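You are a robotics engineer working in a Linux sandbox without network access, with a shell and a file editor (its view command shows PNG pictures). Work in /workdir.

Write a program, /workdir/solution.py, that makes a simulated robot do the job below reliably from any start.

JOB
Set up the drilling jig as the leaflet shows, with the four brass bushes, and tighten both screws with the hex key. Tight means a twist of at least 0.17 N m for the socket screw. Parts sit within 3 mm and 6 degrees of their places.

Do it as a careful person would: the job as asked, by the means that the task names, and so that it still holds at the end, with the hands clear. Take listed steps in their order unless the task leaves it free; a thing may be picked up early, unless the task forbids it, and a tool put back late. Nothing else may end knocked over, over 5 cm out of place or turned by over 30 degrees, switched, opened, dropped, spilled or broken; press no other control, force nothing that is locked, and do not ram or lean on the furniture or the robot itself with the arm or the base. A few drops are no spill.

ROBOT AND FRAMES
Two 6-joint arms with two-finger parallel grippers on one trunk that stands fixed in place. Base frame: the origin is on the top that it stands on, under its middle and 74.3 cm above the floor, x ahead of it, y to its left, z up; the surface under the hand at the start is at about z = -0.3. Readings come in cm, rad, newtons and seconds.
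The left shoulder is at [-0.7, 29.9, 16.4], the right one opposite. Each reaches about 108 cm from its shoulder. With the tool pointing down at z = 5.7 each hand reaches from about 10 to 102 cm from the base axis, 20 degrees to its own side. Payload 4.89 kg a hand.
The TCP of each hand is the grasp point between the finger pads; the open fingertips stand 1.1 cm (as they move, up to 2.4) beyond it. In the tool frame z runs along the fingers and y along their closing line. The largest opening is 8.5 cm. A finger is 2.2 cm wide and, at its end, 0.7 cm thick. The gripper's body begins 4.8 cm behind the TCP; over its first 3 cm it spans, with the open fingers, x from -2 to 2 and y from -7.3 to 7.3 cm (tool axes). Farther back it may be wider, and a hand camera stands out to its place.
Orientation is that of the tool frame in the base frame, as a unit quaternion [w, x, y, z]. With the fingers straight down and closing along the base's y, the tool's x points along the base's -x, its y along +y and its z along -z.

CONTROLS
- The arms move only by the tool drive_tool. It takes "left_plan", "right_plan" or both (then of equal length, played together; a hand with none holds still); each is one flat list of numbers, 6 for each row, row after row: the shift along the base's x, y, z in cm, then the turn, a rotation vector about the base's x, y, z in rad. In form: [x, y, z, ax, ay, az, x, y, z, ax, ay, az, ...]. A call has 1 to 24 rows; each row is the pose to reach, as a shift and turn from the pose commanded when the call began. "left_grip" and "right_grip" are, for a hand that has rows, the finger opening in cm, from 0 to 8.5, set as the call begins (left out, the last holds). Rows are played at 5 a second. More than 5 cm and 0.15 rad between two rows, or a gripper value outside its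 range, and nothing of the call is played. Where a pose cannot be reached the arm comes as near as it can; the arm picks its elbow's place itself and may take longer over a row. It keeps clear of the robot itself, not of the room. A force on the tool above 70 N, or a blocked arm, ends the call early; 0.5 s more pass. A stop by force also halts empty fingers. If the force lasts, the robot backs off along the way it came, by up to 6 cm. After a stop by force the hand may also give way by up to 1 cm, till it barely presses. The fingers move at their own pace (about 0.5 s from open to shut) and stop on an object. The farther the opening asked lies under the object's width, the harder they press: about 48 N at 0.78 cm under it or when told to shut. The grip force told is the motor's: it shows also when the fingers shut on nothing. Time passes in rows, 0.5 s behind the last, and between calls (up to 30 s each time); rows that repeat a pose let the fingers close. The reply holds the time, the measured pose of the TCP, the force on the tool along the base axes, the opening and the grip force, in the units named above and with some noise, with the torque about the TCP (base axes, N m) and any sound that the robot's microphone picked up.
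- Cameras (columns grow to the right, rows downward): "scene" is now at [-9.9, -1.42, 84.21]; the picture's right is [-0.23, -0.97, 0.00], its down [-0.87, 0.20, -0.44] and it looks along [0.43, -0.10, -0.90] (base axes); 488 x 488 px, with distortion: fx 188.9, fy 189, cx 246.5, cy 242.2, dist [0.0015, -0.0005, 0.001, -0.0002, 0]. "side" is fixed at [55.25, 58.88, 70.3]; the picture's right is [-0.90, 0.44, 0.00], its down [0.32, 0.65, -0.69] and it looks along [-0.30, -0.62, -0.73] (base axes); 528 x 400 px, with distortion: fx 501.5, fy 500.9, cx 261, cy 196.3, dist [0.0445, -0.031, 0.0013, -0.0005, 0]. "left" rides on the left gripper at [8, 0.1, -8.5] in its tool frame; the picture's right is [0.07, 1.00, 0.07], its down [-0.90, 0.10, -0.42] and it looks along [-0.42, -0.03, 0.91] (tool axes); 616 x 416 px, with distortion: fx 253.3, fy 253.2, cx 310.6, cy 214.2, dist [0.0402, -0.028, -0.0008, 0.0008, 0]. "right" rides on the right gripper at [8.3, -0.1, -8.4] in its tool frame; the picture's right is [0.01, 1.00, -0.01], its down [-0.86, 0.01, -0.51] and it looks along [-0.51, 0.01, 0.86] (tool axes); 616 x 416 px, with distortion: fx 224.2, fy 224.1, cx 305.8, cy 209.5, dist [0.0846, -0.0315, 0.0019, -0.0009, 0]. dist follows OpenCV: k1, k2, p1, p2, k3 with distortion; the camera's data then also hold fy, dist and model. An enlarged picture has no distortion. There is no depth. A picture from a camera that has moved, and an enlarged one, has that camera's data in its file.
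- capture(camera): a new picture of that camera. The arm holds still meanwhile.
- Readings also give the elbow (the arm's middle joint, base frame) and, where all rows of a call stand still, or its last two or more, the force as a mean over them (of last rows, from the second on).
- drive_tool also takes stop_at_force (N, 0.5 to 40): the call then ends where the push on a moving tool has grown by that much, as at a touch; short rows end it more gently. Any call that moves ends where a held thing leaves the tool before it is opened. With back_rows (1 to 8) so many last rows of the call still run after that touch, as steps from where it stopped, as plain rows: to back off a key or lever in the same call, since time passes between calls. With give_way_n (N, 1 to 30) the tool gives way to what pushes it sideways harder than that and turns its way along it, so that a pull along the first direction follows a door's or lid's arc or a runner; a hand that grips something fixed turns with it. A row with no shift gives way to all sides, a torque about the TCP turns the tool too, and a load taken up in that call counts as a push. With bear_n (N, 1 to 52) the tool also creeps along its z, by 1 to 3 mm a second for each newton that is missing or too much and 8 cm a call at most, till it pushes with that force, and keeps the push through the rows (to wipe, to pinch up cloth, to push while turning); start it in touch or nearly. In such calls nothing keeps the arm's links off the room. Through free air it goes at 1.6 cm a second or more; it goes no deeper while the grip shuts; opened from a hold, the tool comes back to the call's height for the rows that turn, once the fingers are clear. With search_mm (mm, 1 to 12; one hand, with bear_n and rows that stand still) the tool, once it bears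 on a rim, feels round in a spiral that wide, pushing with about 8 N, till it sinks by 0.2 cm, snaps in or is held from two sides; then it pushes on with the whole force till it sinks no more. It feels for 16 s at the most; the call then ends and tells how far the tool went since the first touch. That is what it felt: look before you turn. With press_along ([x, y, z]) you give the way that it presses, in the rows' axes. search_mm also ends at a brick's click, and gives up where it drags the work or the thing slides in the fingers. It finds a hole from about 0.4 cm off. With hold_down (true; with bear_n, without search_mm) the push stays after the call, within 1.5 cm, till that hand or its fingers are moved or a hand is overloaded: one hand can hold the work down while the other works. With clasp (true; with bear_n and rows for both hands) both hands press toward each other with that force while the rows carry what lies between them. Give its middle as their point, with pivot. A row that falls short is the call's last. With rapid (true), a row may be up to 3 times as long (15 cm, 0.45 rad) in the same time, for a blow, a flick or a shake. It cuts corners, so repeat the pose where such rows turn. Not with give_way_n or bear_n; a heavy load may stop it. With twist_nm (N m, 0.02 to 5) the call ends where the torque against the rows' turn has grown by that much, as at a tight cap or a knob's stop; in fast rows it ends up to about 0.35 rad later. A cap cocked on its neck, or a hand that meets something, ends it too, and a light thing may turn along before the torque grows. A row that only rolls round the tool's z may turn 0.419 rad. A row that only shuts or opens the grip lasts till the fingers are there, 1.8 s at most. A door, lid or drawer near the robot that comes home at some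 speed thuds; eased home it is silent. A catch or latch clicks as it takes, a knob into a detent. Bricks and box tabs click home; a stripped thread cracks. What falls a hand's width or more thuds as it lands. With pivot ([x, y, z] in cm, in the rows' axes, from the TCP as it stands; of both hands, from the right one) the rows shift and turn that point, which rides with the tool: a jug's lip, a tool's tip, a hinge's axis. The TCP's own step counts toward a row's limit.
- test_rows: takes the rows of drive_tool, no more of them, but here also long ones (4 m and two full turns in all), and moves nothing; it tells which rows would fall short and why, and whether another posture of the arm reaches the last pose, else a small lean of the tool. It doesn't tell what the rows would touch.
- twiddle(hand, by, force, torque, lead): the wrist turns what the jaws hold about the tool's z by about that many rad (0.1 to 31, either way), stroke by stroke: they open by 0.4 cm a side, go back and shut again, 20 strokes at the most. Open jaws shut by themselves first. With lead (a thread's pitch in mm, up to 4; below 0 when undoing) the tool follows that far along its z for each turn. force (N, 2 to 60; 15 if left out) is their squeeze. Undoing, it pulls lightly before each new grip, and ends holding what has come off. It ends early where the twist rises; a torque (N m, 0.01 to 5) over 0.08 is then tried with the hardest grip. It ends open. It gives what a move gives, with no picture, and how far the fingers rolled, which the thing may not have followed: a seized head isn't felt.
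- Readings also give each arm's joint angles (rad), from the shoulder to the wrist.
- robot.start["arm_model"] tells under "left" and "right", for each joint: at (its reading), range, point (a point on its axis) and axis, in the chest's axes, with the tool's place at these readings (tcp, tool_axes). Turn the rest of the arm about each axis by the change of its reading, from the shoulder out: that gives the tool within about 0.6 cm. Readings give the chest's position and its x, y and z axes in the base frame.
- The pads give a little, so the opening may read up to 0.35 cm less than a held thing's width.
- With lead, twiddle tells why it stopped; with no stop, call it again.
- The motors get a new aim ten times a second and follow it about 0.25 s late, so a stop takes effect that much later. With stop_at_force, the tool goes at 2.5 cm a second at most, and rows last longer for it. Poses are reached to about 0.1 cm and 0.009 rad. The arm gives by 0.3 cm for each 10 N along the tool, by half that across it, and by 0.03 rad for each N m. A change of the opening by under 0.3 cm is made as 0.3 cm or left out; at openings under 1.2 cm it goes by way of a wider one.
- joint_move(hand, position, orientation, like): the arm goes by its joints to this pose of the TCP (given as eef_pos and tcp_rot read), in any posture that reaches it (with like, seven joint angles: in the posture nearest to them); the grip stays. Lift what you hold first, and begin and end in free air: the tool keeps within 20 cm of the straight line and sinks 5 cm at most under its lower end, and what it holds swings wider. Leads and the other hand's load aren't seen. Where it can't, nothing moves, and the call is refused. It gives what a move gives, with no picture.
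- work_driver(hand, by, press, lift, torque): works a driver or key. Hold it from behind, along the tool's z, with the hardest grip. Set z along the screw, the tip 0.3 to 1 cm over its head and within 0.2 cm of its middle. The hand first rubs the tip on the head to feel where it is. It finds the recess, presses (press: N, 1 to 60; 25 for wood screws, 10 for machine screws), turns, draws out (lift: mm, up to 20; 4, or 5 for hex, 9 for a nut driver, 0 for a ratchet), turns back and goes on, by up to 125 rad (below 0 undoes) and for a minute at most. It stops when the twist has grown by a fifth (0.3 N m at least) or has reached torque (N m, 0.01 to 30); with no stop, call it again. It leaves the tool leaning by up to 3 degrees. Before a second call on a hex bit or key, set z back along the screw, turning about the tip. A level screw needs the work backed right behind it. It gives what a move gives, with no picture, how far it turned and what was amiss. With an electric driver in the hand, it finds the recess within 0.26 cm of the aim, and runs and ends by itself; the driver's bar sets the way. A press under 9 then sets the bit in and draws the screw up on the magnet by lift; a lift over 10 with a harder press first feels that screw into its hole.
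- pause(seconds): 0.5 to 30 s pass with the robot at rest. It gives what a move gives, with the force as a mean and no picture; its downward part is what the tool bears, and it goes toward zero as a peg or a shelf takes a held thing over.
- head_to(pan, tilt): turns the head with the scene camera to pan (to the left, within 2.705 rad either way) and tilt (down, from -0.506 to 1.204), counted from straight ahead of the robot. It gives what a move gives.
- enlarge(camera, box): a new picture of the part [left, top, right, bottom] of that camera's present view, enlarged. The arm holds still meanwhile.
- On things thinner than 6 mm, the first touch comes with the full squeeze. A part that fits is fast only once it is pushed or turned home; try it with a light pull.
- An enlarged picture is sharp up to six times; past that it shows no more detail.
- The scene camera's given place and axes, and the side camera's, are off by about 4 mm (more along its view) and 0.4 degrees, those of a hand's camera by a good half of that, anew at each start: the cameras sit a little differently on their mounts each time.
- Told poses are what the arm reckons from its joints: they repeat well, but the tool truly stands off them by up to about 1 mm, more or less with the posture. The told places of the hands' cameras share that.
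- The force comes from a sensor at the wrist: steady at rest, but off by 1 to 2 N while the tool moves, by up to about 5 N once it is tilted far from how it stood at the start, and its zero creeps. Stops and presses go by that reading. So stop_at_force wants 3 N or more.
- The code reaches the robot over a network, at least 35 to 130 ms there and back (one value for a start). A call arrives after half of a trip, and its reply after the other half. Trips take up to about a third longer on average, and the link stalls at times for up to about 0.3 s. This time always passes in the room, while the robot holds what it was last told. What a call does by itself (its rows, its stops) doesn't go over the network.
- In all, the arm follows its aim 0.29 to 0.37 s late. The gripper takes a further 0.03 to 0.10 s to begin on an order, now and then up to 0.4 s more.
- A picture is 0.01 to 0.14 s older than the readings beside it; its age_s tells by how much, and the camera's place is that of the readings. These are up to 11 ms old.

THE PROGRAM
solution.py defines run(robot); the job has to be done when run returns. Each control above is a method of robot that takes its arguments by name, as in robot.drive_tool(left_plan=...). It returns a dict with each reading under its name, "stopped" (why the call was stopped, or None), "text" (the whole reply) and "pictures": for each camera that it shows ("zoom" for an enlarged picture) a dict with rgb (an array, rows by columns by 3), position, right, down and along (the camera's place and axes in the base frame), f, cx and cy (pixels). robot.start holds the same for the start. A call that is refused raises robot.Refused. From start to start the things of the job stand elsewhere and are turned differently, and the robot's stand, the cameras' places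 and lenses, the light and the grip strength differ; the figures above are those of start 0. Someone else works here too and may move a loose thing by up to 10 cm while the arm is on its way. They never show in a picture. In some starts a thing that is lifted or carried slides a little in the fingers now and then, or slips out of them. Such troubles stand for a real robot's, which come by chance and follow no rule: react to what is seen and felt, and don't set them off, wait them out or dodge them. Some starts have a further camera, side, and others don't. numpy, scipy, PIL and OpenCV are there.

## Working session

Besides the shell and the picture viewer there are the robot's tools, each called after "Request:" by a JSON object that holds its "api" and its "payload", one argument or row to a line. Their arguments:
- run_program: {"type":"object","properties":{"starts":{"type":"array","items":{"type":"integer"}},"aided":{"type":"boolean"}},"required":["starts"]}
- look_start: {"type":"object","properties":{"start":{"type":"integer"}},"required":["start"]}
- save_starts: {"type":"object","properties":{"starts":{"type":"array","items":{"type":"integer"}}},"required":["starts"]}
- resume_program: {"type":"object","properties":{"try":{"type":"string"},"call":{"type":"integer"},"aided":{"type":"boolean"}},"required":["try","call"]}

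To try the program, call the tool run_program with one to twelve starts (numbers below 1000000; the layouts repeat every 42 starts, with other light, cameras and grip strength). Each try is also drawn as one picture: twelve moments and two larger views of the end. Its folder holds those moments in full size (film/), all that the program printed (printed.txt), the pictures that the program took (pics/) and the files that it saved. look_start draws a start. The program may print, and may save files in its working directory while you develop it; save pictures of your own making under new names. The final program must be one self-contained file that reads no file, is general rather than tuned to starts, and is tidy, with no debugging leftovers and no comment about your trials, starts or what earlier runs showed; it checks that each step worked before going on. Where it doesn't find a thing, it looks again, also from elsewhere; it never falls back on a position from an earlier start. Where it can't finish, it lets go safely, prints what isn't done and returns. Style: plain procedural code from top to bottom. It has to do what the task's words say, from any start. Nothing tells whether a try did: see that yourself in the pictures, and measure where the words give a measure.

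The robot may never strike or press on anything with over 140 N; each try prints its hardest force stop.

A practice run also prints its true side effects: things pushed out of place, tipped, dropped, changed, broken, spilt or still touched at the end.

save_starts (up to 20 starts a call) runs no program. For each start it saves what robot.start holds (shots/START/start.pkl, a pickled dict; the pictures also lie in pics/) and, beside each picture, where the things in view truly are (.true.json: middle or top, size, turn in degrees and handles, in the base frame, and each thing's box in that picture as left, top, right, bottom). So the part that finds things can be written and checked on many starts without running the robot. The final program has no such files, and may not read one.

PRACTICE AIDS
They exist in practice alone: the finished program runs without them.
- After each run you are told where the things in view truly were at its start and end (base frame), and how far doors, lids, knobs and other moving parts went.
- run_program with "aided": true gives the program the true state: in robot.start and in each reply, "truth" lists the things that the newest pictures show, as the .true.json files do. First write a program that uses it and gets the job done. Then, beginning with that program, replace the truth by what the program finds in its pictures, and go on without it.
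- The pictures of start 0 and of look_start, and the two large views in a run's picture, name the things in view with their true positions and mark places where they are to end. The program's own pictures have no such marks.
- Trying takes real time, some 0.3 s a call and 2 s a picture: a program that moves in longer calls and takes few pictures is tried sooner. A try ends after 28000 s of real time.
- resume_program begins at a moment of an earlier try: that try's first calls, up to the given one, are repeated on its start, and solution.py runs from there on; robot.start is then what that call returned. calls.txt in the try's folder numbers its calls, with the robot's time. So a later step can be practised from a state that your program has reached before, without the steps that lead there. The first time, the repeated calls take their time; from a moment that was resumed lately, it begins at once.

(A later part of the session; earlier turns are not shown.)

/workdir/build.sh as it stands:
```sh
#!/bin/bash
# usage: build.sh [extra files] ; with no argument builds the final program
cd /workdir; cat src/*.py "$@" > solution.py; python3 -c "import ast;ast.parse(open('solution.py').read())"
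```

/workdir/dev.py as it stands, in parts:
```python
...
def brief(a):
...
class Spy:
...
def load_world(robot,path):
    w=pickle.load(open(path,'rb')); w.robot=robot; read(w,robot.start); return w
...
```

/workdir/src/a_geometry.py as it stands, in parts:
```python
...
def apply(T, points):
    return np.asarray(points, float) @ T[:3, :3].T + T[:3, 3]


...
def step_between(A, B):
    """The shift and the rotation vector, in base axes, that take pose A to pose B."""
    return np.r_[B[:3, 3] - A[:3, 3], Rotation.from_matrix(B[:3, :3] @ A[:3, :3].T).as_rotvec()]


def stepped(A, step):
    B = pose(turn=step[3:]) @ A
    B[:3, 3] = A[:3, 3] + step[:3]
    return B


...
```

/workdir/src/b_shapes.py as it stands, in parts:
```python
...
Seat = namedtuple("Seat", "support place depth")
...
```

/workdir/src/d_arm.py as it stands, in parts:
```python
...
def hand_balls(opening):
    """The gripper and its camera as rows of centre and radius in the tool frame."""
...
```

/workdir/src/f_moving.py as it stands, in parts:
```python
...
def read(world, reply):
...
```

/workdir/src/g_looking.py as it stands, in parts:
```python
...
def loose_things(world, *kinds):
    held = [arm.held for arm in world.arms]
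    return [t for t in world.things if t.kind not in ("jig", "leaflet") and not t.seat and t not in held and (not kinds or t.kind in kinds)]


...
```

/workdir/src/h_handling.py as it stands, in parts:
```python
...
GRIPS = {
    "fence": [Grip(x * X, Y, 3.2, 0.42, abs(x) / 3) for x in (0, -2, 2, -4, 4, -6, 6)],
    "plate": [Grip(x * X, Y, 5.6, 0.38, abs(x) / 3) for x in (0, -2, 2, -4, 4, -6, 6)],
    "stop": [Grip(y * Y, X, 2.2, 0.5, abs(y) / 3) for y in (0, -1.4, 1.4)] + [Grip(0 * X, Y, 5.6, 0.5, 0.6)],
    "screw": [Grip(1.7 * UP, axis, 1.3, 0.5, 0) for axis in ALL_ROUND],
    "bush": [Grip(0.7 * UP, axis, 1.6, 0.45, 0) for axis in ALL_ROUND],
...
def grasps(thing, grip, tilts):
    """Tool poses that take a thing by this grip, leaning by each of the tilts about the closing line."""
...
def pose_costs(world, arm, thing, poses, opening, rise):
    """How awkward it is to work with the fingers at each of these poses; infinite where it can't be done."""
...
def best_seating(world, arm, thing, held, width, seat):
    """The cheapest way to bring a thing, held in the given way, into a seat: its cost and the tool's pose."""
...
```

```bash
cd /workdir && cat > exp/e8.py <<'E'
def run(robot):
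    robot=Spy(robot); w=load_world(robot,'/workdir/runs/015_start0/w130.pkl'); arm=w.arms[0]
    cmd=arm.T.copy()
    def go(d,n=2,hold=1,**k):
        nonlocal cmd
        d=np.r_[d,0,0,0][:6]; rows=[d*(i+1)/n for i in range(n)]+[d]*hold
        r=read(w,robot.drive_tool(right_plan=np.concatenate(rows).tolist(),**k)); cmd=stepped(cmd,d)
        log(d,n,hold,k,r['t'],step_between(cmd,arm.T)*[1,1,1,57,57,57])
    for d in ([0,0,3],[0,0,-2],[0,0,0],[0,0,0],[.1,0,0],[.1,0,0],[-.1,0,0],[-.1,0,0],[0,.1,0],[0,.1,0],[0,-.1,0],[0,-.1,0],[0,0,-1],[0,0,1],[1,0,0],[-1,0,0],[0,1,0],[0,-1,0]): go(d)
    go([0,0,-1],2,8); go([0,0,1],2,8)
    for i in range(3): go([0,0,-1],5,0,stop_at_force=6)
    go([0,0,3]);
    for i in range(3): go([0,0,-1],15,0,stop_at_force=6)
    go([0,0,0,.005,0,0]);go([0,0,0,.005,0,0]);go([0,0,0,0,0,.005]);go([0,0,0,0,0,.005]);go([0,0,0,0,0,-.005]);go([0,0,0,0,0,-.005])
E
./build.sh dev.py exp/e8.py
cat >> lib.py <<'E'
def load(path):
    w=pickle.load(open(path,'rb')); return w
def log(*a): print(*a)
exec(open('/workdir/dev.py').read().split('def brief')[1].split('def log')[0].join(['def brief','']))
E
cat > t.py <<'E'
from lib import *
w=load('runs/015_start0/w130.pkl'); arm=w.arms[0]
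plate=[t for t in w.things if t.kind=='plate'][0]; seat=Seat(plate,(-2.2,1.2,.1),2.6)
for s in loose_things(w,'screw'):
    P=grasps(s,GRIPS['screw'][0],np.arange(-8,9)*.15); c=pose_costs(w,arm,s,P,2.7,0); print(brief(s),c)
    print(np.array([best_seating(w,arm,s,inv(T)@s.T,1.3,seat)[0] for T in P]))
    print(np.array([(apply(T,hand_balls(2.7)[:,:3])[:,2]-hand_balls(2.7)[:,3]).min()-w.floor for T in P]))
E
python3 t.py
```

```text
<screw [ 24.96 -51.64   0.3 ] yaw 142.1 tilt 84.2 m0.75 s1.00> [ inf  inf  inf 4.99 1.34 1.25 1.2   inf  inf  inf  inf  inf  inf  inf  inf  inf  inf  inf  inf  inf  inf  inf  inf  inf  inf  inf  inf  inf 0.74 0.67 4.19  inf  inf  inf]
[ inf  inf  inf  inf  inf  inf  inf  inf  inf  inf  inf  inf  inf  inf  inf 4.14 2.59 2.59 4.14  inf  inf  inf  inf  inf  inf  inf  inf  inf  inf  inf  inf  inf  inf  inf]
[-5.37 -3.27 -1.14  0.25  0.25  0.26  0.25  0.25  0.24  0.25  0.25  0.26  0.25  0.25  0.24  0.23  0.21 -5.37 -3.27 -1.14  0.25  0.25  0.26  0.25  0.25  0.24  0.25  0.25  0.26  0.25  0.25  0.24  0.23
  0.21]
<screw [ 10.42 -21.74   0.3 ] yaw 104.7 tilt 84.2 m0.56 s1.00> [ inf  inf  inf  inf  inf  inf  inf  inf  inf  inf 0.76 0.64  inf  inf  inf  inf  inf  inf  inf  inf  inf  inf  inf  inf  inf  inf  inf  inf  inf  inf  inf  inf  inf  inf]
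[ inf  inf  inf  inf  inf  inf  inf  inf  inf  inf  inf  inf  inf  inf  inf 4.14 2.59 2.59 4.14  inf  inf  inf  inf  inf  inf  inf  inf  inf  inf  inf  inf  inf  inf  inf]
[-5.37 -3.27 -1.14  0.25  0.25  0.26  0.25  0.25  0.24  0.25  0.25  0.26  0.25  0.25  0.24  0.23  0.21 -5.37 -3.27 -1.14  0.25  0.25  0.26  0.25  0.25  0.24  0.25  0.25  0.26  0.25  0.25  0.24  0.23
  0.21]
```

Request:
{"api": "resume_program", "payload": {
  "try": "015_start0",
  "call": 130
}}

```text
start 0: the program ran to its end; ended at 263 s after 33 calls; force stops 0; side effects: none; picture: runs/016_start0/film.png
truly, at the start (base frame, cm): jig fence middle [24.1, 11.6, 0.4], turned -176.0 degrees; side stop middle [18.5, -8.2, 0.5], turned -136.0 degrees; bush plate middle [44.1, 23.1, 0.3], turned -39.0 degrees; brass bush middle [21.9, -27.9, 3.8], turned -165.0 degrees; brass bush middle [21.8, -31.8, 3.8], turned -159.0 degrees; brass bush middle [21.8, -35.8, 3.8], turned -128.0 degrees; brass bush middle [21.7, -39.8, 3.8], turned 151.0 degrees; socket screw middle [24.4, -51.4, 0.2], turned -113.0 degrees; socket screw middle [10.4, -21.5, 0.2], turned -173.0 degrees; leaflet middle [54.2, -19.0, 12.4], turned -81.0 degrees; hex key middle [33.2, -31.0, 5.7], turned -91.0 degrees; black bush middle [26.8, -31.9, 3.8], turned -91.0 degrees; bush holder middle [27.2, -33.9, 1.7], turned -91.0 degrees; black bush middle [26.8, -27.9, 3.8], turned -91.0 degrees
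truly, at the end (base frame, cm): jig fence middle [33.6, -10.0, 2.2], turned -93.0 degrees; side stop middle [26.6, -1.7, 2.3], turned 87.0 degrees; bush plate middle [32.4, -10.0, 3.5], turned -93.0 degrees; brass bush middle [21.9, -27.9, 3.8], turned -165.0 degrees; brass bush middle [21.8, -31.8, 3.8], turned -159.0 degrees; brass bush middle [21.8, -35.8, 3.8], turned -128.0 degrees; brass bush middle [21.7, -39.8, 3.8], turned 151.0 degrees; socket screw middle [24.4, -51.4, 0.2], turned -113.0 degrees; socket screw middle [10.4, -21.5, 0.2], turned -173.0 degrees; black bush middle [26.8, -27.9, 3.8], turned -91.0 degrees; hex key middle [33.2, -31.0, 5.7], turned -91.0 degrees; leaflet middle [54.2, -19.0, 12.4], turned -81.0 degrees; black bush middle [26.8, -31.9, 3.8], turned -91.0 degrees; bush holder middle [27.2, -33.9, 1.7], turned -91.0 degrees
```

```bash
cd /workdir && cat runs/016*/log.txt
```

```text
[1] [0 0 3 0 0 0] 2 1 {} 207.4 [-0.04 -0.03  0.05  0.    0.    0.  ]
[2] [ 0  0 -2  0  0  0] 2 1 {} 208.8 [-0.03 -0.01  0.1   0.    0.    0.  ]
[3] [0 0 0 0 0 0] 2 1 {} 210.2 [-0.03 -0.01  0.1   0.    0.    0.  ]
[4] [0 0 0 0 0 0] 2 1 {} 211.6 [-0.03 -0.01  0.1   0.    0.    0.  ]
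[5] [0.1 0.  0.  0.  0.  0. ] 2 1 {} 212.9 [-0.04 -0.04  0.1   0.    0.    0.  ]
[6] [0.1 0.  0.  0.  0.  0. ] 2 1 {} 214.3 [-0.    0.04  0.06  0.    0.    0.  ]
[7] [-0.1  0.   0.   0.   0.   0. ] 2 1 {} 215.7 [-0.05 -0.05  0.07  0.    0.    0.  ]
[8] [-0.1  0.   0.   0.   0.   0. ] 2 1 {} 217.1 [-0.04 -0.01  0.07  0.    0.    0.  ]
[9] [0.  0.1 0.  0.  0.  0. ] 2 1 {} 218.4 [-0.01  0.01  0.06  0.    0.    0.  ]
[10] [0.  0.1 0.  0.  0.  0. ] 2 1 {} 219.8 [ 0.01 -0.02  0.06  0.    0.    0.  ]
[11] [ 0.  -0.1  0.   0.   0.   0. ] 2 1 {} 221.2 [-0.02 -0.03  0.04  0.    0.    0.  ]
[12] [ 0.  -0.1  0.   0.   0.   0. ] 2 1 {} 222.5 [-0.01 -0.02  0.06  0.    0.    0.  ]
[13] [ 0  0 -1  0  0  0] 2 1 {} 223.9 [-0.02  0.    0.02  0.    0.    0.  ]
[14] [0 0 1 0 0 0] 2 1 {} 225.3 [-0.02  0.    0.01  0.    0.    0.  ]
[15] [1 0 0 0 0 0] 2 1 {} 226.7 [ 0.   -0.01  0.06  0.    0.    0.  ]
[16] [-1  0  0  0  0  0] 2 1 {} 228.0 [-0.03 -0.01  0.03  0.    0.    0.  ]
[17] [0 1 0 0 0 0] 2 1 {} 229.4 [-0.06  0.04  0.05  0.    0.    0.  ]
[18] [ 0 -1  0  0  0  0] 2 1 {} 230.8 [0.01 0.01 0.02 0.   0.   0.  ]
[19] [ 0  0 -1  0  0  0] 2 8 {} 233.6 [0.   0.03 0.03 0.   0.   0.  ]
[20] [0 0 1 0 0 0] 2 8 {} 236.4 [0.   0.03 0.03 0.   0.   0.  ]
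[21] [ 0  0 -1  0  0  0] 5 0 {'stop_at_force': 6} 238.1 [0.   0.03 0.05 0.   0.   0.  ]
[22] [ 0  0 -1  0  0  0] 5 0 {'stop_at_force': 6} 239.9 [0.01 0.01 0.01 0.   0.   0.  ]
[23] [ 0  0 -1  0  0  0] 5 0 {'stop_at_force': 6} 241.7 [-0.02 -0.03  0.01  0.    0.    0.  ]
[24] [0 0 3 0 0 0] 2 1 {} 243.0 [-0.02 -0.03  0.04  0.    0.    0.  ]
[25] [ 0  0 -1  0  0  0] 15 0 {'stop_at_force': 6} 246.8 [ 0.   -0.01  0.03  0.    0.    0.  ]
[26] [ 0  0 -1  0  0  0] 15 0 {'stop_at_force': 6} 250.6 [0.   0.01 0.03 0.   0.   0.  ]
[27] [ 0  0 -1  0  0  0] 15 0 {'stop_at_force': 6} 254.4 [0.   0.01 0.05 0.   0.   0.  ]
[28] [0.   0.   0.   0.01 0.   0.  ] 2 1 {} 255.8 [ 0.    0.01  0.06 -0.28  0.    0.  ]
[29] [0.   0.   0.   0.01 0.   0.  ] 2 1 {} 257.1 [ 0.    0.    0.06 -0.09 -0.18 -0.  ]
[30] [0.   0.   0.   0.   0.   0.01] 2 1 {} 258.5 [ 0.    0.    0.06 -0.09 -0.18 -0.29]
[31] [0.   0.   0.   0.   0.   0.01] 2 1 {} 259.9 [ 0.    0.    0.06 -0.09 -0.18 -0.01]
[32] [ 0.    0.    0.    0.    0.   -0.01] 2 1 {} 261.2 [ 0.    0.    0.06 -0.09 -0.18  0.28]
[33] [ 0.    0.    0.    0.    0.   -0.01] 2 1 {} 262.6 [ 0.    0.    0.05 -0.09 -0.18  0.08]
```

```bash
cd /workdir && ls && wc -l src/*.py dev.py lib.py exp/*.py && cat build.sh && cat src/a_geometry.py src/b_shapes.py
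```

```text
build.sh
dev.py
exp
floor.py
lib.py
mos.py
pics
runs
shots
solution.py
src
start0
survey.py
survey2.py
t.py
t2.py
topmaps.py
  100 src/a_geometry.py
   94 src/b_shapes.py
  171 src/c_vision.py
  175 src/d_arm.py
  114 src/e_finding.py
  100 src/f_moving.py
  205 src/g_looking.py
  266 src/h_handling.py
    7 src/z_run.py
   54 dev.py
   35 lib.py
   44 exp/e1.py
   17 exp/e2.py
   36 exp/e3.py
    6 exp/e4.py
   11 exp/e5.py
   14 exp/e6.py
   11 exp/e7.py
   14 exp/e8.py
   65 exp/kin.py
    9 exp/park.py
 1548 total
#!/bin/bash
# usage: build.sh [extra files] ; with no argument builds the final program
cd /workdir; cat src/*.py "$@" > solution.py; python3 -c "import ast;ast.parse(open('solution.py').read())"
"""Sets up the drilling jig: fence, side stop, bush plate, two screws (tightened), four brass bushes.

Lengths are in cm and angles in rad; poses are 4 x 4 matrices in the base frame. Things are found by
matching the edges of small solid models to the pictures, and the same models keep the arms clear.
"""
import functools
import itertools
from collections import namedtuple
from types import SimpleNamespace

import cv2
import numpy as np
from numpy.linalg import inv, norm
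from scipy.sparse.csgraph import dijkstra
from scipy.spatial.transform import Rotation

X, Y, UP = np.eye(3)
HANDS = ("left", "right")


# ---------------------------------------------------------------- poses and solids

def pose(position=(0, 0, 0), turn=(0, 0, 0)):
    T = np.eye(4)
    T[:3, :3] = cv2.Rodrigues(np.array(turn, float))[0]
    T[:3, 3] = position
    return T


def spin(angle):
    return pose(turn=angle * UP)


def raised(T, height):
    return pose(height * UP) @ T


def apply(T, points):
    return np.asarray(points, float) @ T[:3, :3].T + T[:3, 3]


def unit(v):
    return v / np.maximum(norm(v, axis=-1, keepdims=True), 1e-9)


def step_between(A, B):
    """The shift and the rotation vector, in base axes, that take pose A to pose B."""
    return np.r_[B[:3, 3] - A[:3, 3], Rotation.from_matrix(B[:3, :3] @ A[:3, :3].T).as_rotvec()]


def stepped(A, step):
    B = pose(turn=step[3:]) @ A
    B[:3, 3] = A[:3, 3] + step[:3]
    return B


# A box, or a cylinder along its z, grown on all sides by pad.
Solid = namedtuple("Solid", "T half round pad")


def box(centre, size, turn=(0, 0, 0)):
    return Solid(pose(centre, turn), np.array(size) / 2, False, 0.0)


def peg(x, y, low, high, width):
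    return Solid(pose((x, y, (low + high) / 2)), np.array([width, width, high - low]) / 2, True, 0.0)


def capsule(a, b, radius):
    a, b = np.array(a, float), np.array(b, float)
    along = unit(b - a)
    T = pose((a + b) / 2, unit(np.cross(UP, along)) * np.arccos(np.clip(along[2], -1, 1)))
    return Solid(T, norm(b - a) / 2 * UP, True, radius)


def distance(solid, points):
    p = np.abs((points - solid.T[:3, 3]) @ solid.T[:3, :3])
    x, y, z = p[..., 0], p[..., 1], p[..., 2] - solid.half[2]
    x, y = (np.hypot(x, y) - solid.half[0], -99.0) if solid.round else (x - solid.half[0], y - solid.half[1])
    outside = np.sqrt(np.maximum(x, 0) ** 2 + np.maximum(y, 0) ** 2 + np.maximum(z, 0) ** 2)
    return outside + np.minimum(np.maximum(np.maximum(x, y), z), 0) - solid.pad


def hidden(points, eye, solids, grow=0.0):
    """Tells for each point whether a solid stands between it and the eye."""
    out = np.zeros(len(points), bool)
    for solid in solids:
        half = solid.half + solid.pad * np.array([1, 1, 0.6]) + grow
        e = (eye - solid.T[:3, 3]) @ solid.T[:3, :3]
        d = (points - eye) @ solid.T[:3, :3] + 1e-9
        first, second = (-half - e) / d, (half - e) / d
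        enter, leave = np.minimum(first, second).max(1), np.maximum(first, second).min(1)
        if solid.round:
            a, b = (d[:, :2] ** 2).sum(1), d[:, :2] @ e[:2]
            root = np.sqrt(np.maximum(b * b - a * (e[:2] @ e[:2] - half[0] ** 2), 0))
            enter, leave = np.maximum(enter, (-b - root) / a), np.minimum(leave, (root - b) / a)
        out |= np.maximum(enter, 0) < np.minimum(leave, 1)
    return out


# ---------------------------------------------------------------- the things, at their nominal size

# holes: (x, y, z, width) of each rim. turns: how often the look repeats in one turn about the thing's z.
# step: the grain of a search for it. bulk: further solids that are in the way but are not looked for.
Shape = namedtuple("Shape", "solids holes turns step bulk", defaults=[[]])

# Where a thing belongs: its place in the frame of the support, and how far it slides down to get there.
Seat = namedtuple("Seat", "support place depth")

PIN_X, SCREW_X, PIN_Y, JIG_TOP = 6.6, 2.2, 4.22, 0.9
STOP_X, STOP_Y = -8.0, -3.27
PLATE_PIN_Y = 1.2
PLATE_SEATS = [(x, -1.7) for x in (-2.95, 2.95, -5.65, 5.65)]
HOLDER_SEATS = [(x, y) for y in (-5.5, -0.5) for x in (-6, -2, 2, 6)]
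KEY_SEAT = (-3.0, 6.0)
ROW = [(-PIN_X, 0.87), (-SCREW_X, 0.91), (SCREW_X, 0.91), (PIN_X, 0.87)]
SHAPES = {
    "jig": Shape([box((0, 0, 0), (22, 13.4, 2 * JIG_TOP))]
                 + [peg(x, PIN_Y, JIG_TOP, JIG_TOP + 3.0, 0.8) for x in (-PIN_X, PIN_X)]
                 + [peg(STOP_X, STOP_Y + y, JIG_TOP, JIG_TOP + 1.4, 0.6) for y in (-1.5, 1.5)],
                 [(x, PIN_Y, JIG_TOP, 0.92) for x in (-SCREW_X, SCREW_X)], 1, 0.4, [box((0, 0, -0.45), (25.6, 2.4, 0.9))]),
    "fence": Shape([box((0, 0, 0), (20, 3.2, 1.4))], [(x, 0, z, d) for x, d in ROW for z in (-0.7, 0.7)], 2, 0.3),
    "stop": Shape([box((0, 0, 0), (2.2, 5.6, 1.6))], [(0, y, z, 0.73) for y in (-1.5, 1.5) for z in (-0.8, 0.8)], 2, 0.25),
    "plate": Shape([box((0, 0, 0), (15.6, 5.6, 1.2))],
                   [(x, PLATE_PIN_Y, 0.6, d) for x, d in ROW] + [(x, y, 0.6, 1.08) for x, y in PLATE_SEATS], 1, 0.3),
    "screw": Shape([peg(0, 0, 1.3, 2.1, 1.3), peg(0, 0, -2.1, 1.3, 0.76)], [], 1, 0.15),
    "bush": Shape([peg(0, 0, -0.05, 1.15, 1.6), peg(0, 0, -1.15, -0.05, 1.0)], [(0, 0, z, 0.5) for z in (-1.15, 1.15)], 1, 0.15),
    "key": Shape([box((0, 0, 4.6), (7.1, 1.9, 1.9)), peg(0, 0, -5.6, 3.6, 0.64)], [], 2, 0.25),
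    "holder": Shape([box((0, 0, 0), (16, 16, 4))], [(x, y, 2, 1.0) for x, y in HOLDER_SEATS] + [(*KEY_SEAT, 2, 0.87)], 1, 0.4),
    "leaflet": Shape([box((0, -2.8, 12.6), (40, 0.1, 28.3), (-0.47, 0, 0))], [], 1, 0.8,
                     [box((0, -2.8, 12.6), (41.6, 1.2, 30), (-0.47, 0, 0)), box((0, 6, 9), (41.6, 7, 18)), box((0, 0, 0), (41, 19, 0.2))]),
}
SHAPES["other bush"] = SHAPES["bush"]


def new_thing(kind, T, scale):
    return SimpleNamespace(identity=object(), kind=kind, T=T, scale=scale, seat=None)


def solids_of(thing):
    out = []
    for solid in SHAPES[thing.kind].solids + SHAPES[thing.kind].bulk:
        T = solid.T.copy()
        T[:3, 3] *= thing.scale
        out.append(solid._replace(T=thing.T @ T, half=solid.half * thing.scale))
    return out


def solids_around(world, *spare):
    return [solid for thing in world.things if thing not in spare for solid in solids_of(thing)]


def seat_pose(seat):
    return seat.support.T @ pose(seat.support.scale * np.array(seat.place))


def outline(thing, eye, spacing):
    """Points and directions, in the thing's own frame at nominal size, along the edges that the eye sees."""
    shape = SHAPES[thing.kind]
    eye = apply(inv(thing.T), eye) / thing.scale
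    points, directions = [], []

    def edge(a, b):
        count = int(np.clip(norm(b - a) / spacing, 2, 40))
        points.append(np.linspace(a, b, count + 2)[1:-1])
        directions.append(np.tile(unit(b - a), (count, 1)))

    def rim(centre, radius):
        a = np.linspace(0, 2 * np.pi, int(np.clip(2 * np.pi * radius / spacing, 12, 32)), endpoint=False)
        ring = np.c_[np.cos(a), np.sin(a), 0 * a]
        points.append(centre + radius * ring)
        directions.append(np.cross(UP, ring))

    for solid in shape.solids:
        centre, half = solid.T[:3, 3], solid.half
        if solid.round:
            rim(centre - half * UP, half[0])
            rim(centre + half * UP, half[0])
            to_eye = (eye - centre) * [1, 1, 0]
            sine = min(half[0] / max(norm(to_eye), 1e-6), 1)
            for side in (-1, 1):
                out = half[0] * (sine * unit(to_eye) + side * np.sqrt(1 - sine ** 2) * np.cross(UP, unit(to_eye)))
                edge(centre + out - half * UP, centre + out + half * UP)
        else:
            for axis, a, b in itertools.product(range(3), (-1, 1), (-1, 1)):
                edge(*apply(solid.T, np.roll([[-1, a, b], [1, a, b]], axis, 1) * half))
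    for *centre, width in shape.holes:
        rim(np.array(centre), width / 2)
    points, directions = np.vstack(points), np.vstack(directions)
    keep = ~hidden(points, eye, shape.solids, -0.004)
    keep &= norm(np.cross(directions, unit(points - eye)), axis=1) > 0.3
    return points[keep], directions[keep]
```

```bash
cd /workdir && cat src/c_vision.py src/d_arm.py
```

```text
# ---------------------------------------------------------------- pictures

def camera_pose(picture):
    T = pose(picture["position"])
    T[:3, :3] = Rotation.from_matrix(np.c_[picture["right"], picture["down"], picture["along"]]).as_matrix()
    return T


def new_view(picture, correction=np.eye(4), screens=()):
    """A picture with its camera's pose, its colour gradients and the parts of the robot that may hide things."""
    T = camera_pose(picture) @ correction
    tone = cv2.GaussianBlur(np.log(picture["rgb"].astype("f4") + 40), (0, 0), 0.9)
    slopes = [cv2.Sobel(tone, -1, *order, scale=1 / 8) for order in ((1, 0), (0, 1))]
    grain = float(np.median(norm(slopes[0], axis=2)))
    return SimpleNamespace(lens=picture, rgb=picture["rgb"], tone=tone, slopes=slopes, faint=0.004 + 2 * grain,
                           T=T, eye=T[:3, 3], screens=list(screens))


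def project(lens, T, points):
    p = (np.asarray(points, float) - T[:3, 3]) @ T[:3, :3]
    depth = np.maximum(p[..., 2], 1e-3)
    x, y = p[..., 0] / depth, p[..., 1] / depth
    k1, k2, p1, p2, _ = lens.get("dist", np.zeros(5))
    r = np.minimum(x * x + y * y, 3)
    gain = 1 + k1 * r + k2 * r * r
    u = lens["cx"] + lens["f"] * (x * gain + 2 * p1 * x * y + p2 * (r + 2 * x * x))
    v = lens["cy"] + lens.get("fy", lens["f"]) * (y * gain + p1 * (r + 2 * y * y) + 2 * p2 * x * y)
    return np.clip(np.stack([u, v], -1), -1e4, 1e4)


def sample(image, pixels):
    flat = pixels.reshape(-1, pixels.shape[-2], 2).astype("f4")
    return cv2.remap(image, flat, None, cv2.INTER_LINEAR, borderMode=cv2.BORDER_REPLICATE).reshape(pixels.shape[:-1] + image.shape[2:])


def in_frame(lens, pixels):
    return np.all((pixels > 3) & (pixels < np.array(lens["rgb"].shape[1::-1]) - 4), -1)


def in_sight(view, points, screens=(), grow=0.0):
    return in_frame(view.lens, project(view.lens, view.T, points)) & ~hidden(points, view.eye, view.screens + list(screens), grow)


def pixel_size(view, point):
    return max((point - view.eye) @ view.T[:3, 2], 5) / view.lens["f"]


def nearest_edges(view, pixels, normals, reach):
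    """For each pixel, how far along its normal the likeliest edge lies, and how clear it is (0 to 1)."""
    offsets = np.arange(-np.ceil(reach) - 1, np.ceil(reach) + 1.1, 0.5)
    along = pixels[:, None] + offsets[:, None] * normals[:, None]
    gx, gy = (sample(slope, along) for slope in view.slopes)
    nx, ny = normals[:, 0, None, None], normals[:, 1, None, None]
    across, askew = norm(gx * nx + gy * ny, axis=2), norm(gx * ny - gy * nx, axis=2)
    middle, before, after = across[:, 2:-2], across[:, :-4], across[:, 4:]
    peak = (middle >= across[:, 1:-3]) & (middle >= across[:, 3:-1]) & (middle > view.faint) & (middle > 1.3 * askew[:, 2:-2])
    strength = peak * middle / (middle + 2 * view.faint)
    best = np.arange(len(pixels)), np.argmax(strength * np.exp(-0.7 * (offsets[2:-2] / reach) ** 2), 1)
    bend = np.maximum(2 * middle[best] - before[best] - after[best], 1e-6)
    return offsets[2:-2][best[1]] + np.clip((after[best] - before[best]) / (2 * bend), -0.5, 0.5), strength[best]


def fit(thing, views, play, screens=(), frame=None, reach=0.35, size_play=0.0, mount_play=0.0):
    """Moves a model till its edges lie on those of the pictures.

    play: the expected error of the pose, as three shifts and three turns in frame (default: base axes at
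    the thing). The result also tells the share of its edges that were found, and, with mount_play, the
    correction for the camera's mount.
    """
    frame = pose(thing.T[:3, 3]) if frame is None else frame
    local = inv(frame) @ thing.T
    spread = np.r_[play, size_play, mount_play * np.array([0.25, 0.25, 0.4, 0.005, 0.005, 0.005])]
    free = np.flatnonzero(spread)
    x = np.zeros(13)

    def state(x):
        d = x * spread
        return frame @ pose(d[:3], d[3:6]) @ local, thing.scale * (1 + d[6]), pose(d[7:10], d[10:])

    def pixels(x, view, points):
        T, scale, mount = state(x)
        return project(view.lens, view.T @ mount, apply(T, points * scale))

    found = new_thing(thing.kind, thing.T, thing.scale)
    found.match, found.seen, found.mount = 0.0, 0.0, np.eye(4)
    for share in (1, 1, 0.6, 0.35, 0.2, 0.1, 0.1):
        slopes, errors, weights, widths, total = [], [], [], [], 0
        for view in views:
            size = pixel_size(view, found.T[:3, 3])
            points, directions = outline(found, view.eye, max(3 * size, 0.08))
            total += len(points)
            keep = in_sight(view, apply(found.T, points * found.scale), screens)
            if keep.sum() < 8:
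                continue
            points, directions = points[keep], directions[keep]
            at = pixels(x, view, points)
            normals = unit(pixels(x, view, points + 0.01 * directions) - at)[:, ::-1] * [1, -1]
            width = max(share * reach / size, 2.5)
            offsets, strength = nearest_edges(view, at, normals, width)
            slopes.append(np.stack([((pixels(x + 0.01 * np.eye(13)[k], view, points) - at) * normals).sum(1) * 100 for k in free], 1))
            errors.append(offsets)
            weights.append(strength)
            widths.append(np.full(len(at), width))
        if not slopes:
            return found
        J, error, weight, width = np.vstack(slopes), *map(np.concatenate, (errors, weights, widths))
        change = np.zeros(len(free))
        for softness in (1, 0.5, 0.3, 0.3):
            w = weight / (1 + ((error - J @ change) / (softness * width)) ** 2) ** 2 / width
            change = np.linalg.solve(J.T @ (w[:, None] * J) + np.eye(len(free)), J.T @ (w * error) - x[free])
        x[free] += change
        found.T, found.scale, found.mount = state(x)
    found.match = float(np.mean((weight > 0) & (np.abs(error - J @ change) < 1.3)))
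    found.seen = len(error) / total
    return found


def grid_over(centre, half, step):
    xs, ys = (np.arange(c - h, c + h, step) for c, h in zip(centre, half))
    return np.stack(np.meshgrid(xs, ys, 0.0, indexing="ij"), -1)[:, :, 0]


def likely_places(model, view, centre, half, screens, count, yaws):
    """Slides and turns a model that rests at the origin over part of the table; gives the poses that fit best."""
    step = SHAPES[model.kind].step
    points, directions = outline(model, 500 * UP, 2.5 * step)
    points, directions = apply(model.T, points * model.scale), directions @ model.T[:3, :3].T
    border = int(norm(points[:, :2], axis=1).max() / step) + 2
    grid = grid_over(centre, np.add(half, border * step), step)
    blur = max(0.4 * step / pixel_size(view, centre), 0.3)
    gx, gy = (cv2.GaussianBlur(slope, (0, 0), blur) * np.hypot(1, blur) for slope in view.slopes)
    field = np.dstack([(gy * gy - gx * gx).sum(2), -2 * (gx * gy).sum(2)]).astype("f4")

    @functools.cache
    def level(height):
        coarse = grid[2::5, 2::5] + height * UP
        visible = in_sight(view, coarse.reshape(-1, 3), screens, 0.3).reshape(coarse.shape[:2])
        pixels = project(view.lens, view.T, grid + height * UP)
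        rays = ((pixels - [view.lens["cx"], view.lens["cy"]]) @ [1, 1j] / view.lens["f"]).astype("c8")
        edges = sample(field, pixels).view("c8")[..., 0] + 1e-9
        size = np.sqrt(np.abs(edges))
        return rays, edges / size ** 2, size / (size + 2 * view.faint), cv2.resize(visible.astype("u1"), grid.shape[1::-1]) > 0

    @functools.cache
    def agreement(height, direction):
        rays, edges, strength, visible = level(height)
        dx, dy, dz = (np.array(direction) @ view.T[:3, :3]).tolist()
        expected = (complex(dx, dy) - dz * rays) ** 2 + 1e-9
        cosine = np.maximum((edges * expected.conj()).real / np.abs(expected), 0)
        found = strength * cosine ** 2
        return np.where(visible, 0.3 * found + 0.7 * cv2.dilate(found, None), 0.15)

    places = []
    rows, columns = np.array(grid.shape[:2]) - 2 * border
    heights = np.round(points[:, 2] / (2 * step)) * 2 * step
    for yaw in yaws:
        score = np.zeros((rows, columns), "f4")
        cells = np.round(apply(spin(yaw), points) / step).astype(int) + border
        for (i, j, _), height, direction in zip(cells, heights, np.round(apply(spin(yaw), directions) * 3.4)):
            score += agreement(height, max(tuple(direction), tuple(-direction)))[i:i + rows, j:j + columns]
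        for _ in range(count // 2):
            _, best, _, (j, i) = cv2.minMaxLoc(score)
            places.append((best, yaw, grid[i + border, j + border]))
            cv2.circle(score, (j, i), 8, 0, -1)
    chosen = []
    for _, yaw, place in sorted(places, key=lambda p: -p[0]):
        if all(norm(place - p) > 8 * step or np.cos(yaw - a) < 0.8 for a, p in chosen) and len(chosen) < count:
            chosen.append((yaw, place))
    return [pose(place, yaw * UP) @ model.T for yaw, place in chosen]


# ---------------------------------------------------------------- the arms

SHOULDER = np.array([6.0, -42.0, 16.4])
MIRROR = {"right": np.array([1, 1, 1]), "left": np.array([1, -1, 1])}
UPPER_ARM, FOREARM, WRIST_OFFSET, WRIST_LINK, TOOL_LENGTH = 42.5, 39.2, 13.4, 10.0, 24.2
JOINT_LOW = np.array([-2.9, -1.55, 0.25, -1.08, 0.35, -2.98])
JOINT_HIGH = np.array([2.9, 1.85, 2.75, 4.68, 2.65, 2.98])
JOINT_LEVERS = np.array([60, 60, 50, 30, 25, 12])
PARKED = np.array([1.57, 0.04, 0.33, 1.9, 2.5, 0.0])
MAST = [peg(0, 0, -2, 8, 9.5), box((-2, 0, 8.5), (17, 5.5, 3)), capsule((0, 0, 10), (-13, 0, 78), 2.2)]
FEET = [peg(6, y, *part) for y in (-42, 42) for part in ((-2, 4, 15.5), (4, 23, 13))]
BASE_PLATES = [box((6, y, -0.5), (20, 20, 1)) for y in (-42, 42)]
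HEAD = capsule((-13, -4, 84), (-13, 4, 84), 9)
BODY_GAP = 3.5
LINK_RADII = np.array([6, 5, 5.5, 3.8, 4, 4, 4, 4])
LINK_BALLS = np.array([3, 10, 3, 12, 4, 4, 3, 3])


def arm_links(hand, q):
    """The tool's poses and the ends of the links, for rows of joint angles."""
    q = np.atleast_2d(q).T[:, :, None]
    out = np.cos(q[0]) * X + np.sin(q[0]) * Y
    side = np.cross(UP, out)
    pitch = q[1] + q[2] - q[3]
    upper, fore, link, normal = (np.sin(a) * out + np.cos(a) * UP for a in (q[1], q[1] + q[2], pitch + np.pi / 2, pitch))
    z = side * np.cos(q[4]) - normal * np.sin(q[4])
    x = -link * np.cos(q[5]) - np.cross(z, link) * np.sin(q[5])
    elbow = SHOULDER + 0.7 * side + UPPER_ARM * upper
    first = elbow + FOREARM * fore
    second = first + (WRIST_OFFSET - 0.7) * side
    wrist = second + WRIST_LINK * link
    ends = [(SHOULDER + 3.8 * side, SHOULDER + 15.8 * side), (SHOULDER + 13.8 * side, SHOULDER + 13.8 * side + 40 * upper),
            (elbow + 2 * side, elbow + 14 * side), (elbow, first), (first - 2 * side, second),
            (second - link, wrist + link), (wrist - 2 * z, wrist + 6 * z), (wrist + 8 * z, wrist + 15 * z)]
    x, z, tcp = (v * MIRROR[hand] for v in (x, z, wrist + TOOL_LENGTH * z))
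    T = np.tile(np.eye(4), (len(tcp), 1, 1))
    T[:, :3] = np.stack([x, np.cross(z, x), z, tcp], 2)
    return T, np.array(ends).transpose(2, 0, 1, 3) * MIRROR[hand]


def joints_for(hand, T):
    """Joint angles for tool poses; not a number where a pose is out of reach."""
    T = np.reshape(T, (-1, 4, 4))
    x, z, tcp = (T[:, :3, k] * MIRROR[hand] for k in (0, 2, 3))
    wrist = tcp - TOOL_LENGTH * z - SHOULDER
    with np.errstate(invalid="ignore"):
        radial = np.sqrt(wrist[:, 0] ** 2 + wrist[:, 1] ** 2 - WRIST_OFFSET ** 2)
        swing = np.arctan2(wrist[:, 1], wrist[:, 0]) - np.arctan2(WRIST_OFFSET, radial)
        out = np.outer(np.cos(swing), X) + np.outer(np.sin(swing), Y)
        pitch = np.arctan2(-(z * out).sum(1), -z[:, 2])
        link = np.cos(pitch)[:, None] * out - np.outer(np.sin(pitch), UP)
        r, h = radial - WRIST_LINK * np.cos(pitch), wrist[:, 2] + WRIST_LINK * np.sin(pitch)
        bend = np.arccos((r * r + h * h - UPPER_ARM ** 2 - FOREARM ** 2) / (2 * UPPER_ARM * FOREARM))
        lean = np.arctan2(r, h) - np.arctan2(FOREARM * np.sin(bend), UPPER_ARM + FOREARM * np.cos(bend))
        q = np.stack([swing, lean, bend, (lean + bend - pitch + 1.3) % (2 * np.pi) - 1.3, np.arccos((z * np.cross(UP, out)).sum(1)),
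                      np.arctan2(-(x * np.cross(z, link)).sum(1), -(x * link).sum(1))], 1)
    q[~(np.all((q > JOINT_LOW) & (q < JOINT_HIGH), 1) & (radial > 8))] = np.nan
    return q


def fingertip(opening):
    """How far the fingertips stand beyond the TCP."""
    return np.sqrt(5.75 ** 2 - (opening / 2 - 0.55) ** 2) - 3.3


def hand_balls(opening):
    """The gripper and its camera as rows of centre and radius in the tool frame."""
    tip, half = fingertip(opening), opening / 2
    finger = [(x, half + 0.72, tip - 0.75 - z, 0.72) for x in (-0.42, 0.42) for z in (0, 0.8, 1.6, 2.4)]
    finger += [(x, half + y, tip - 0.1, 0.1) for x in (-1.02, 1.02) for y in (0.1, 0.7)]
    finger += [(0, half + 1.3, tip - 4.6, 1.6), (0, half / 2 + 2.6, tip - 7, 2.5), (0, half / 4 + 4.6, -8, 2.5)]
    finger = np.array(finger)
    return np.vstack([finger, finger * [1, -1, 1, 1], [(0, 0, -7.5, 3), (5.5, 0, -11.5, 2), (8.7, 0, -9.5, 2.8)]])


def thing_balls(thing):
    balls = []
    for solid in solids_of(thing):
        radius = solid.half[0] if solid.round else solid.half.min()
        spans = [np.linspace(-h, h, int(1.6 + 1.6 * h / radius)) for h in np.maximum(solid.half - radius, 0)]
        balls += [(*apply(solid.T, p), radius) for p in itertools.product(*spans)]
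    return np.array(balls)


def arm_solids(hand, q):
    T, ends = arm_links(hand, q)
    hand = box((2.5, 0, -5), (16, 15, 15))
    return [capsule(a, b, r) for (a, b), r in zip(ends[0], LINK_RADII)] + [hand._replace(T=T[0] @ hand.T)]


def finger_solids(arm):
    tip, half = fingertip(arm.opening), arm.opening / 2
    parts = [part for side in (-1, 1) for part in (box((0, side * (half + 0.75), tip - 2), (2.3, 1.6, 4.1)),
                                                   box((0, side * (half + 1.5), tip - 7), (3.4, 3.6, 6.4)))]
    return [part._replace(T=arm.T @ part.T) for part in parts + [box((0, 0, -9), (4, 15, 8.4))]]


def gaps_to(solids, centres, radii):
    """For rows of balls, the distance of each from the nearest solid (6 at the most)."""
    gaps = np.full(centres.shape[:2], 6.0)
    middle = centres.mean(0)
    spread = norm(centres - middle, axis=2).max(0) + radii + 6
    for solid in solids:
        near = distance(solid, middle) < spread
        if near.any():
            gaps[:, near] = np.minimum(gaps[:, near], distance(solid, centres[:, near]) - radii[near])
    return gaps


def clearance(world, arm, q, balls, spare=(), close_work=False):
    """For each row of joint angles, how far the arm and the balls that ride on its tool keep off everything.

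    The other arm is taken as parked. In close work a small gap at the fingertips counts as a large one.
    """
    result = np.full(len(q), -9.0)
    valid = ~np.isnan(q[:, 0])
    if not valid.any():
        return result
    T, ends = arm_links(arm.hand, q[valid])
    links = np.concatenate([np.linspace(ends[:, k, 0], ends[:, k, 1], n, axis=1) for k, n in enumerate(LINK_BALLS)], 1)
    centres = np.concatenate([links, balls[:, :3] @ T[:, :3, :3].transpose(0, 2, 1) + T[:, None, :3, 3]], 1)
    radii = np.r_[np.repeat(LINK_RADII, LINK_BALLS), balls[:, 3]]
    link = np.repeat(np.arange(9), [*LINK_BALLS, len(balls)])
    outer, large = link >= 3, radii > 1.2
    weight = np.where(close_work & ~large, 6, 1)
    parked = arm_solids(HANDS[arm.hand == "left"], PARKED)
    gaps = [gaps_to(world.room + solids_around(world, arm.held, *spare), centres, radii) * weight,
            (centres[:, :, 2] - radii - world.floor) * weight ** 2,
            3 * (gaps_to(FEET, centres[:, outer], radii[outer]) - BODY_GAP),
            3 * (gaps_to(MAST + [HEAD] + parked, centres, radii) - BODY_GAP)]
    for near, far, gap in ((link <= 1, large & (link >= 5), 4), (link == 3, large & (link >= 7), 2.5)):
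        apart = norm(centres[:, near, None] - centres[:, None, far], axis=3) - radii[near, None] - radii[far]
        gaps.append(3 * (apart.min(1) - gap))
    result[valid] = np.hstack(gaps).min(1)
    return result


def route(world, arm, goal, balls):
    """Joint waypoints from where the arm is to the goal, clear of everything; None if there are none."""
    ends = np.array([arm.q, goal])
    poses = arm_links(arm.hand, ends)[0]
    needed = np.minimum(clearance(world, arm, ends, balls) - 0.2, 2.5)

    def is_clear(a, b):
        q = np.linspace(a, b, int(norm((b - a) * JOINT_LEVERS) / 1.5) + 2)
        from_ends = norm((q[:, None] - ends) * JOINT_LEVERS, axis=2)
        same_posture = np.abs(joints_for(arm.hand, arm_links(arm.hand, q[1:])[0]) - q[1:]).max() < 0.01
        return same_posture and np.all(clearance(world, arm, q, balls) > np.minimum((needed + 0.05 * from_ends).min(1), 2.5))

    if is_clear(*ends):
        return ends
    above = joints_for(arm.hand, [raised(T, h) for T in poses for h in (6, 14, 26, 40)])
    share = world.random.random((400, 1))
    between = np.nanmean([ends[0], above[3]], 0) * share + np.nanmean([goal, above[7]], 0) * (1 - share)
    extra = np.vstack([above, np.clip(between + world.random.normal(0, 0.4, (400, 6)), JOINT_LOW + 0.05, JOINT_HIGH - 0.05)])
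    nodes = np.vstack([ends, extra[clearance(world, arm, extra, balls) > min(needed.min() + 1, 2.5)][:80]])
    cost = norm((nodes[:, None] - nodes) * JOINT_LEVERS, axis=2) ** 1.2 + 40
    checked = set()
    for _ in range(400):
        length, following = dijkstra(cost, indices=1, return_predecessors=True)
        if np.isinf(length[0]):
            break
        path = [0]
        while path[-1] != 1:
            a, b = path[-1], following[path[-1]]
            if (a, b) not in checked and not is_clear(nodes[a], nodes[b]):
                cost[a, b] = cost[b, a] = np.inf
                break
            checked.add((a, b))
            path.append(b)
        else:
            return nodes[path]
    return None
```

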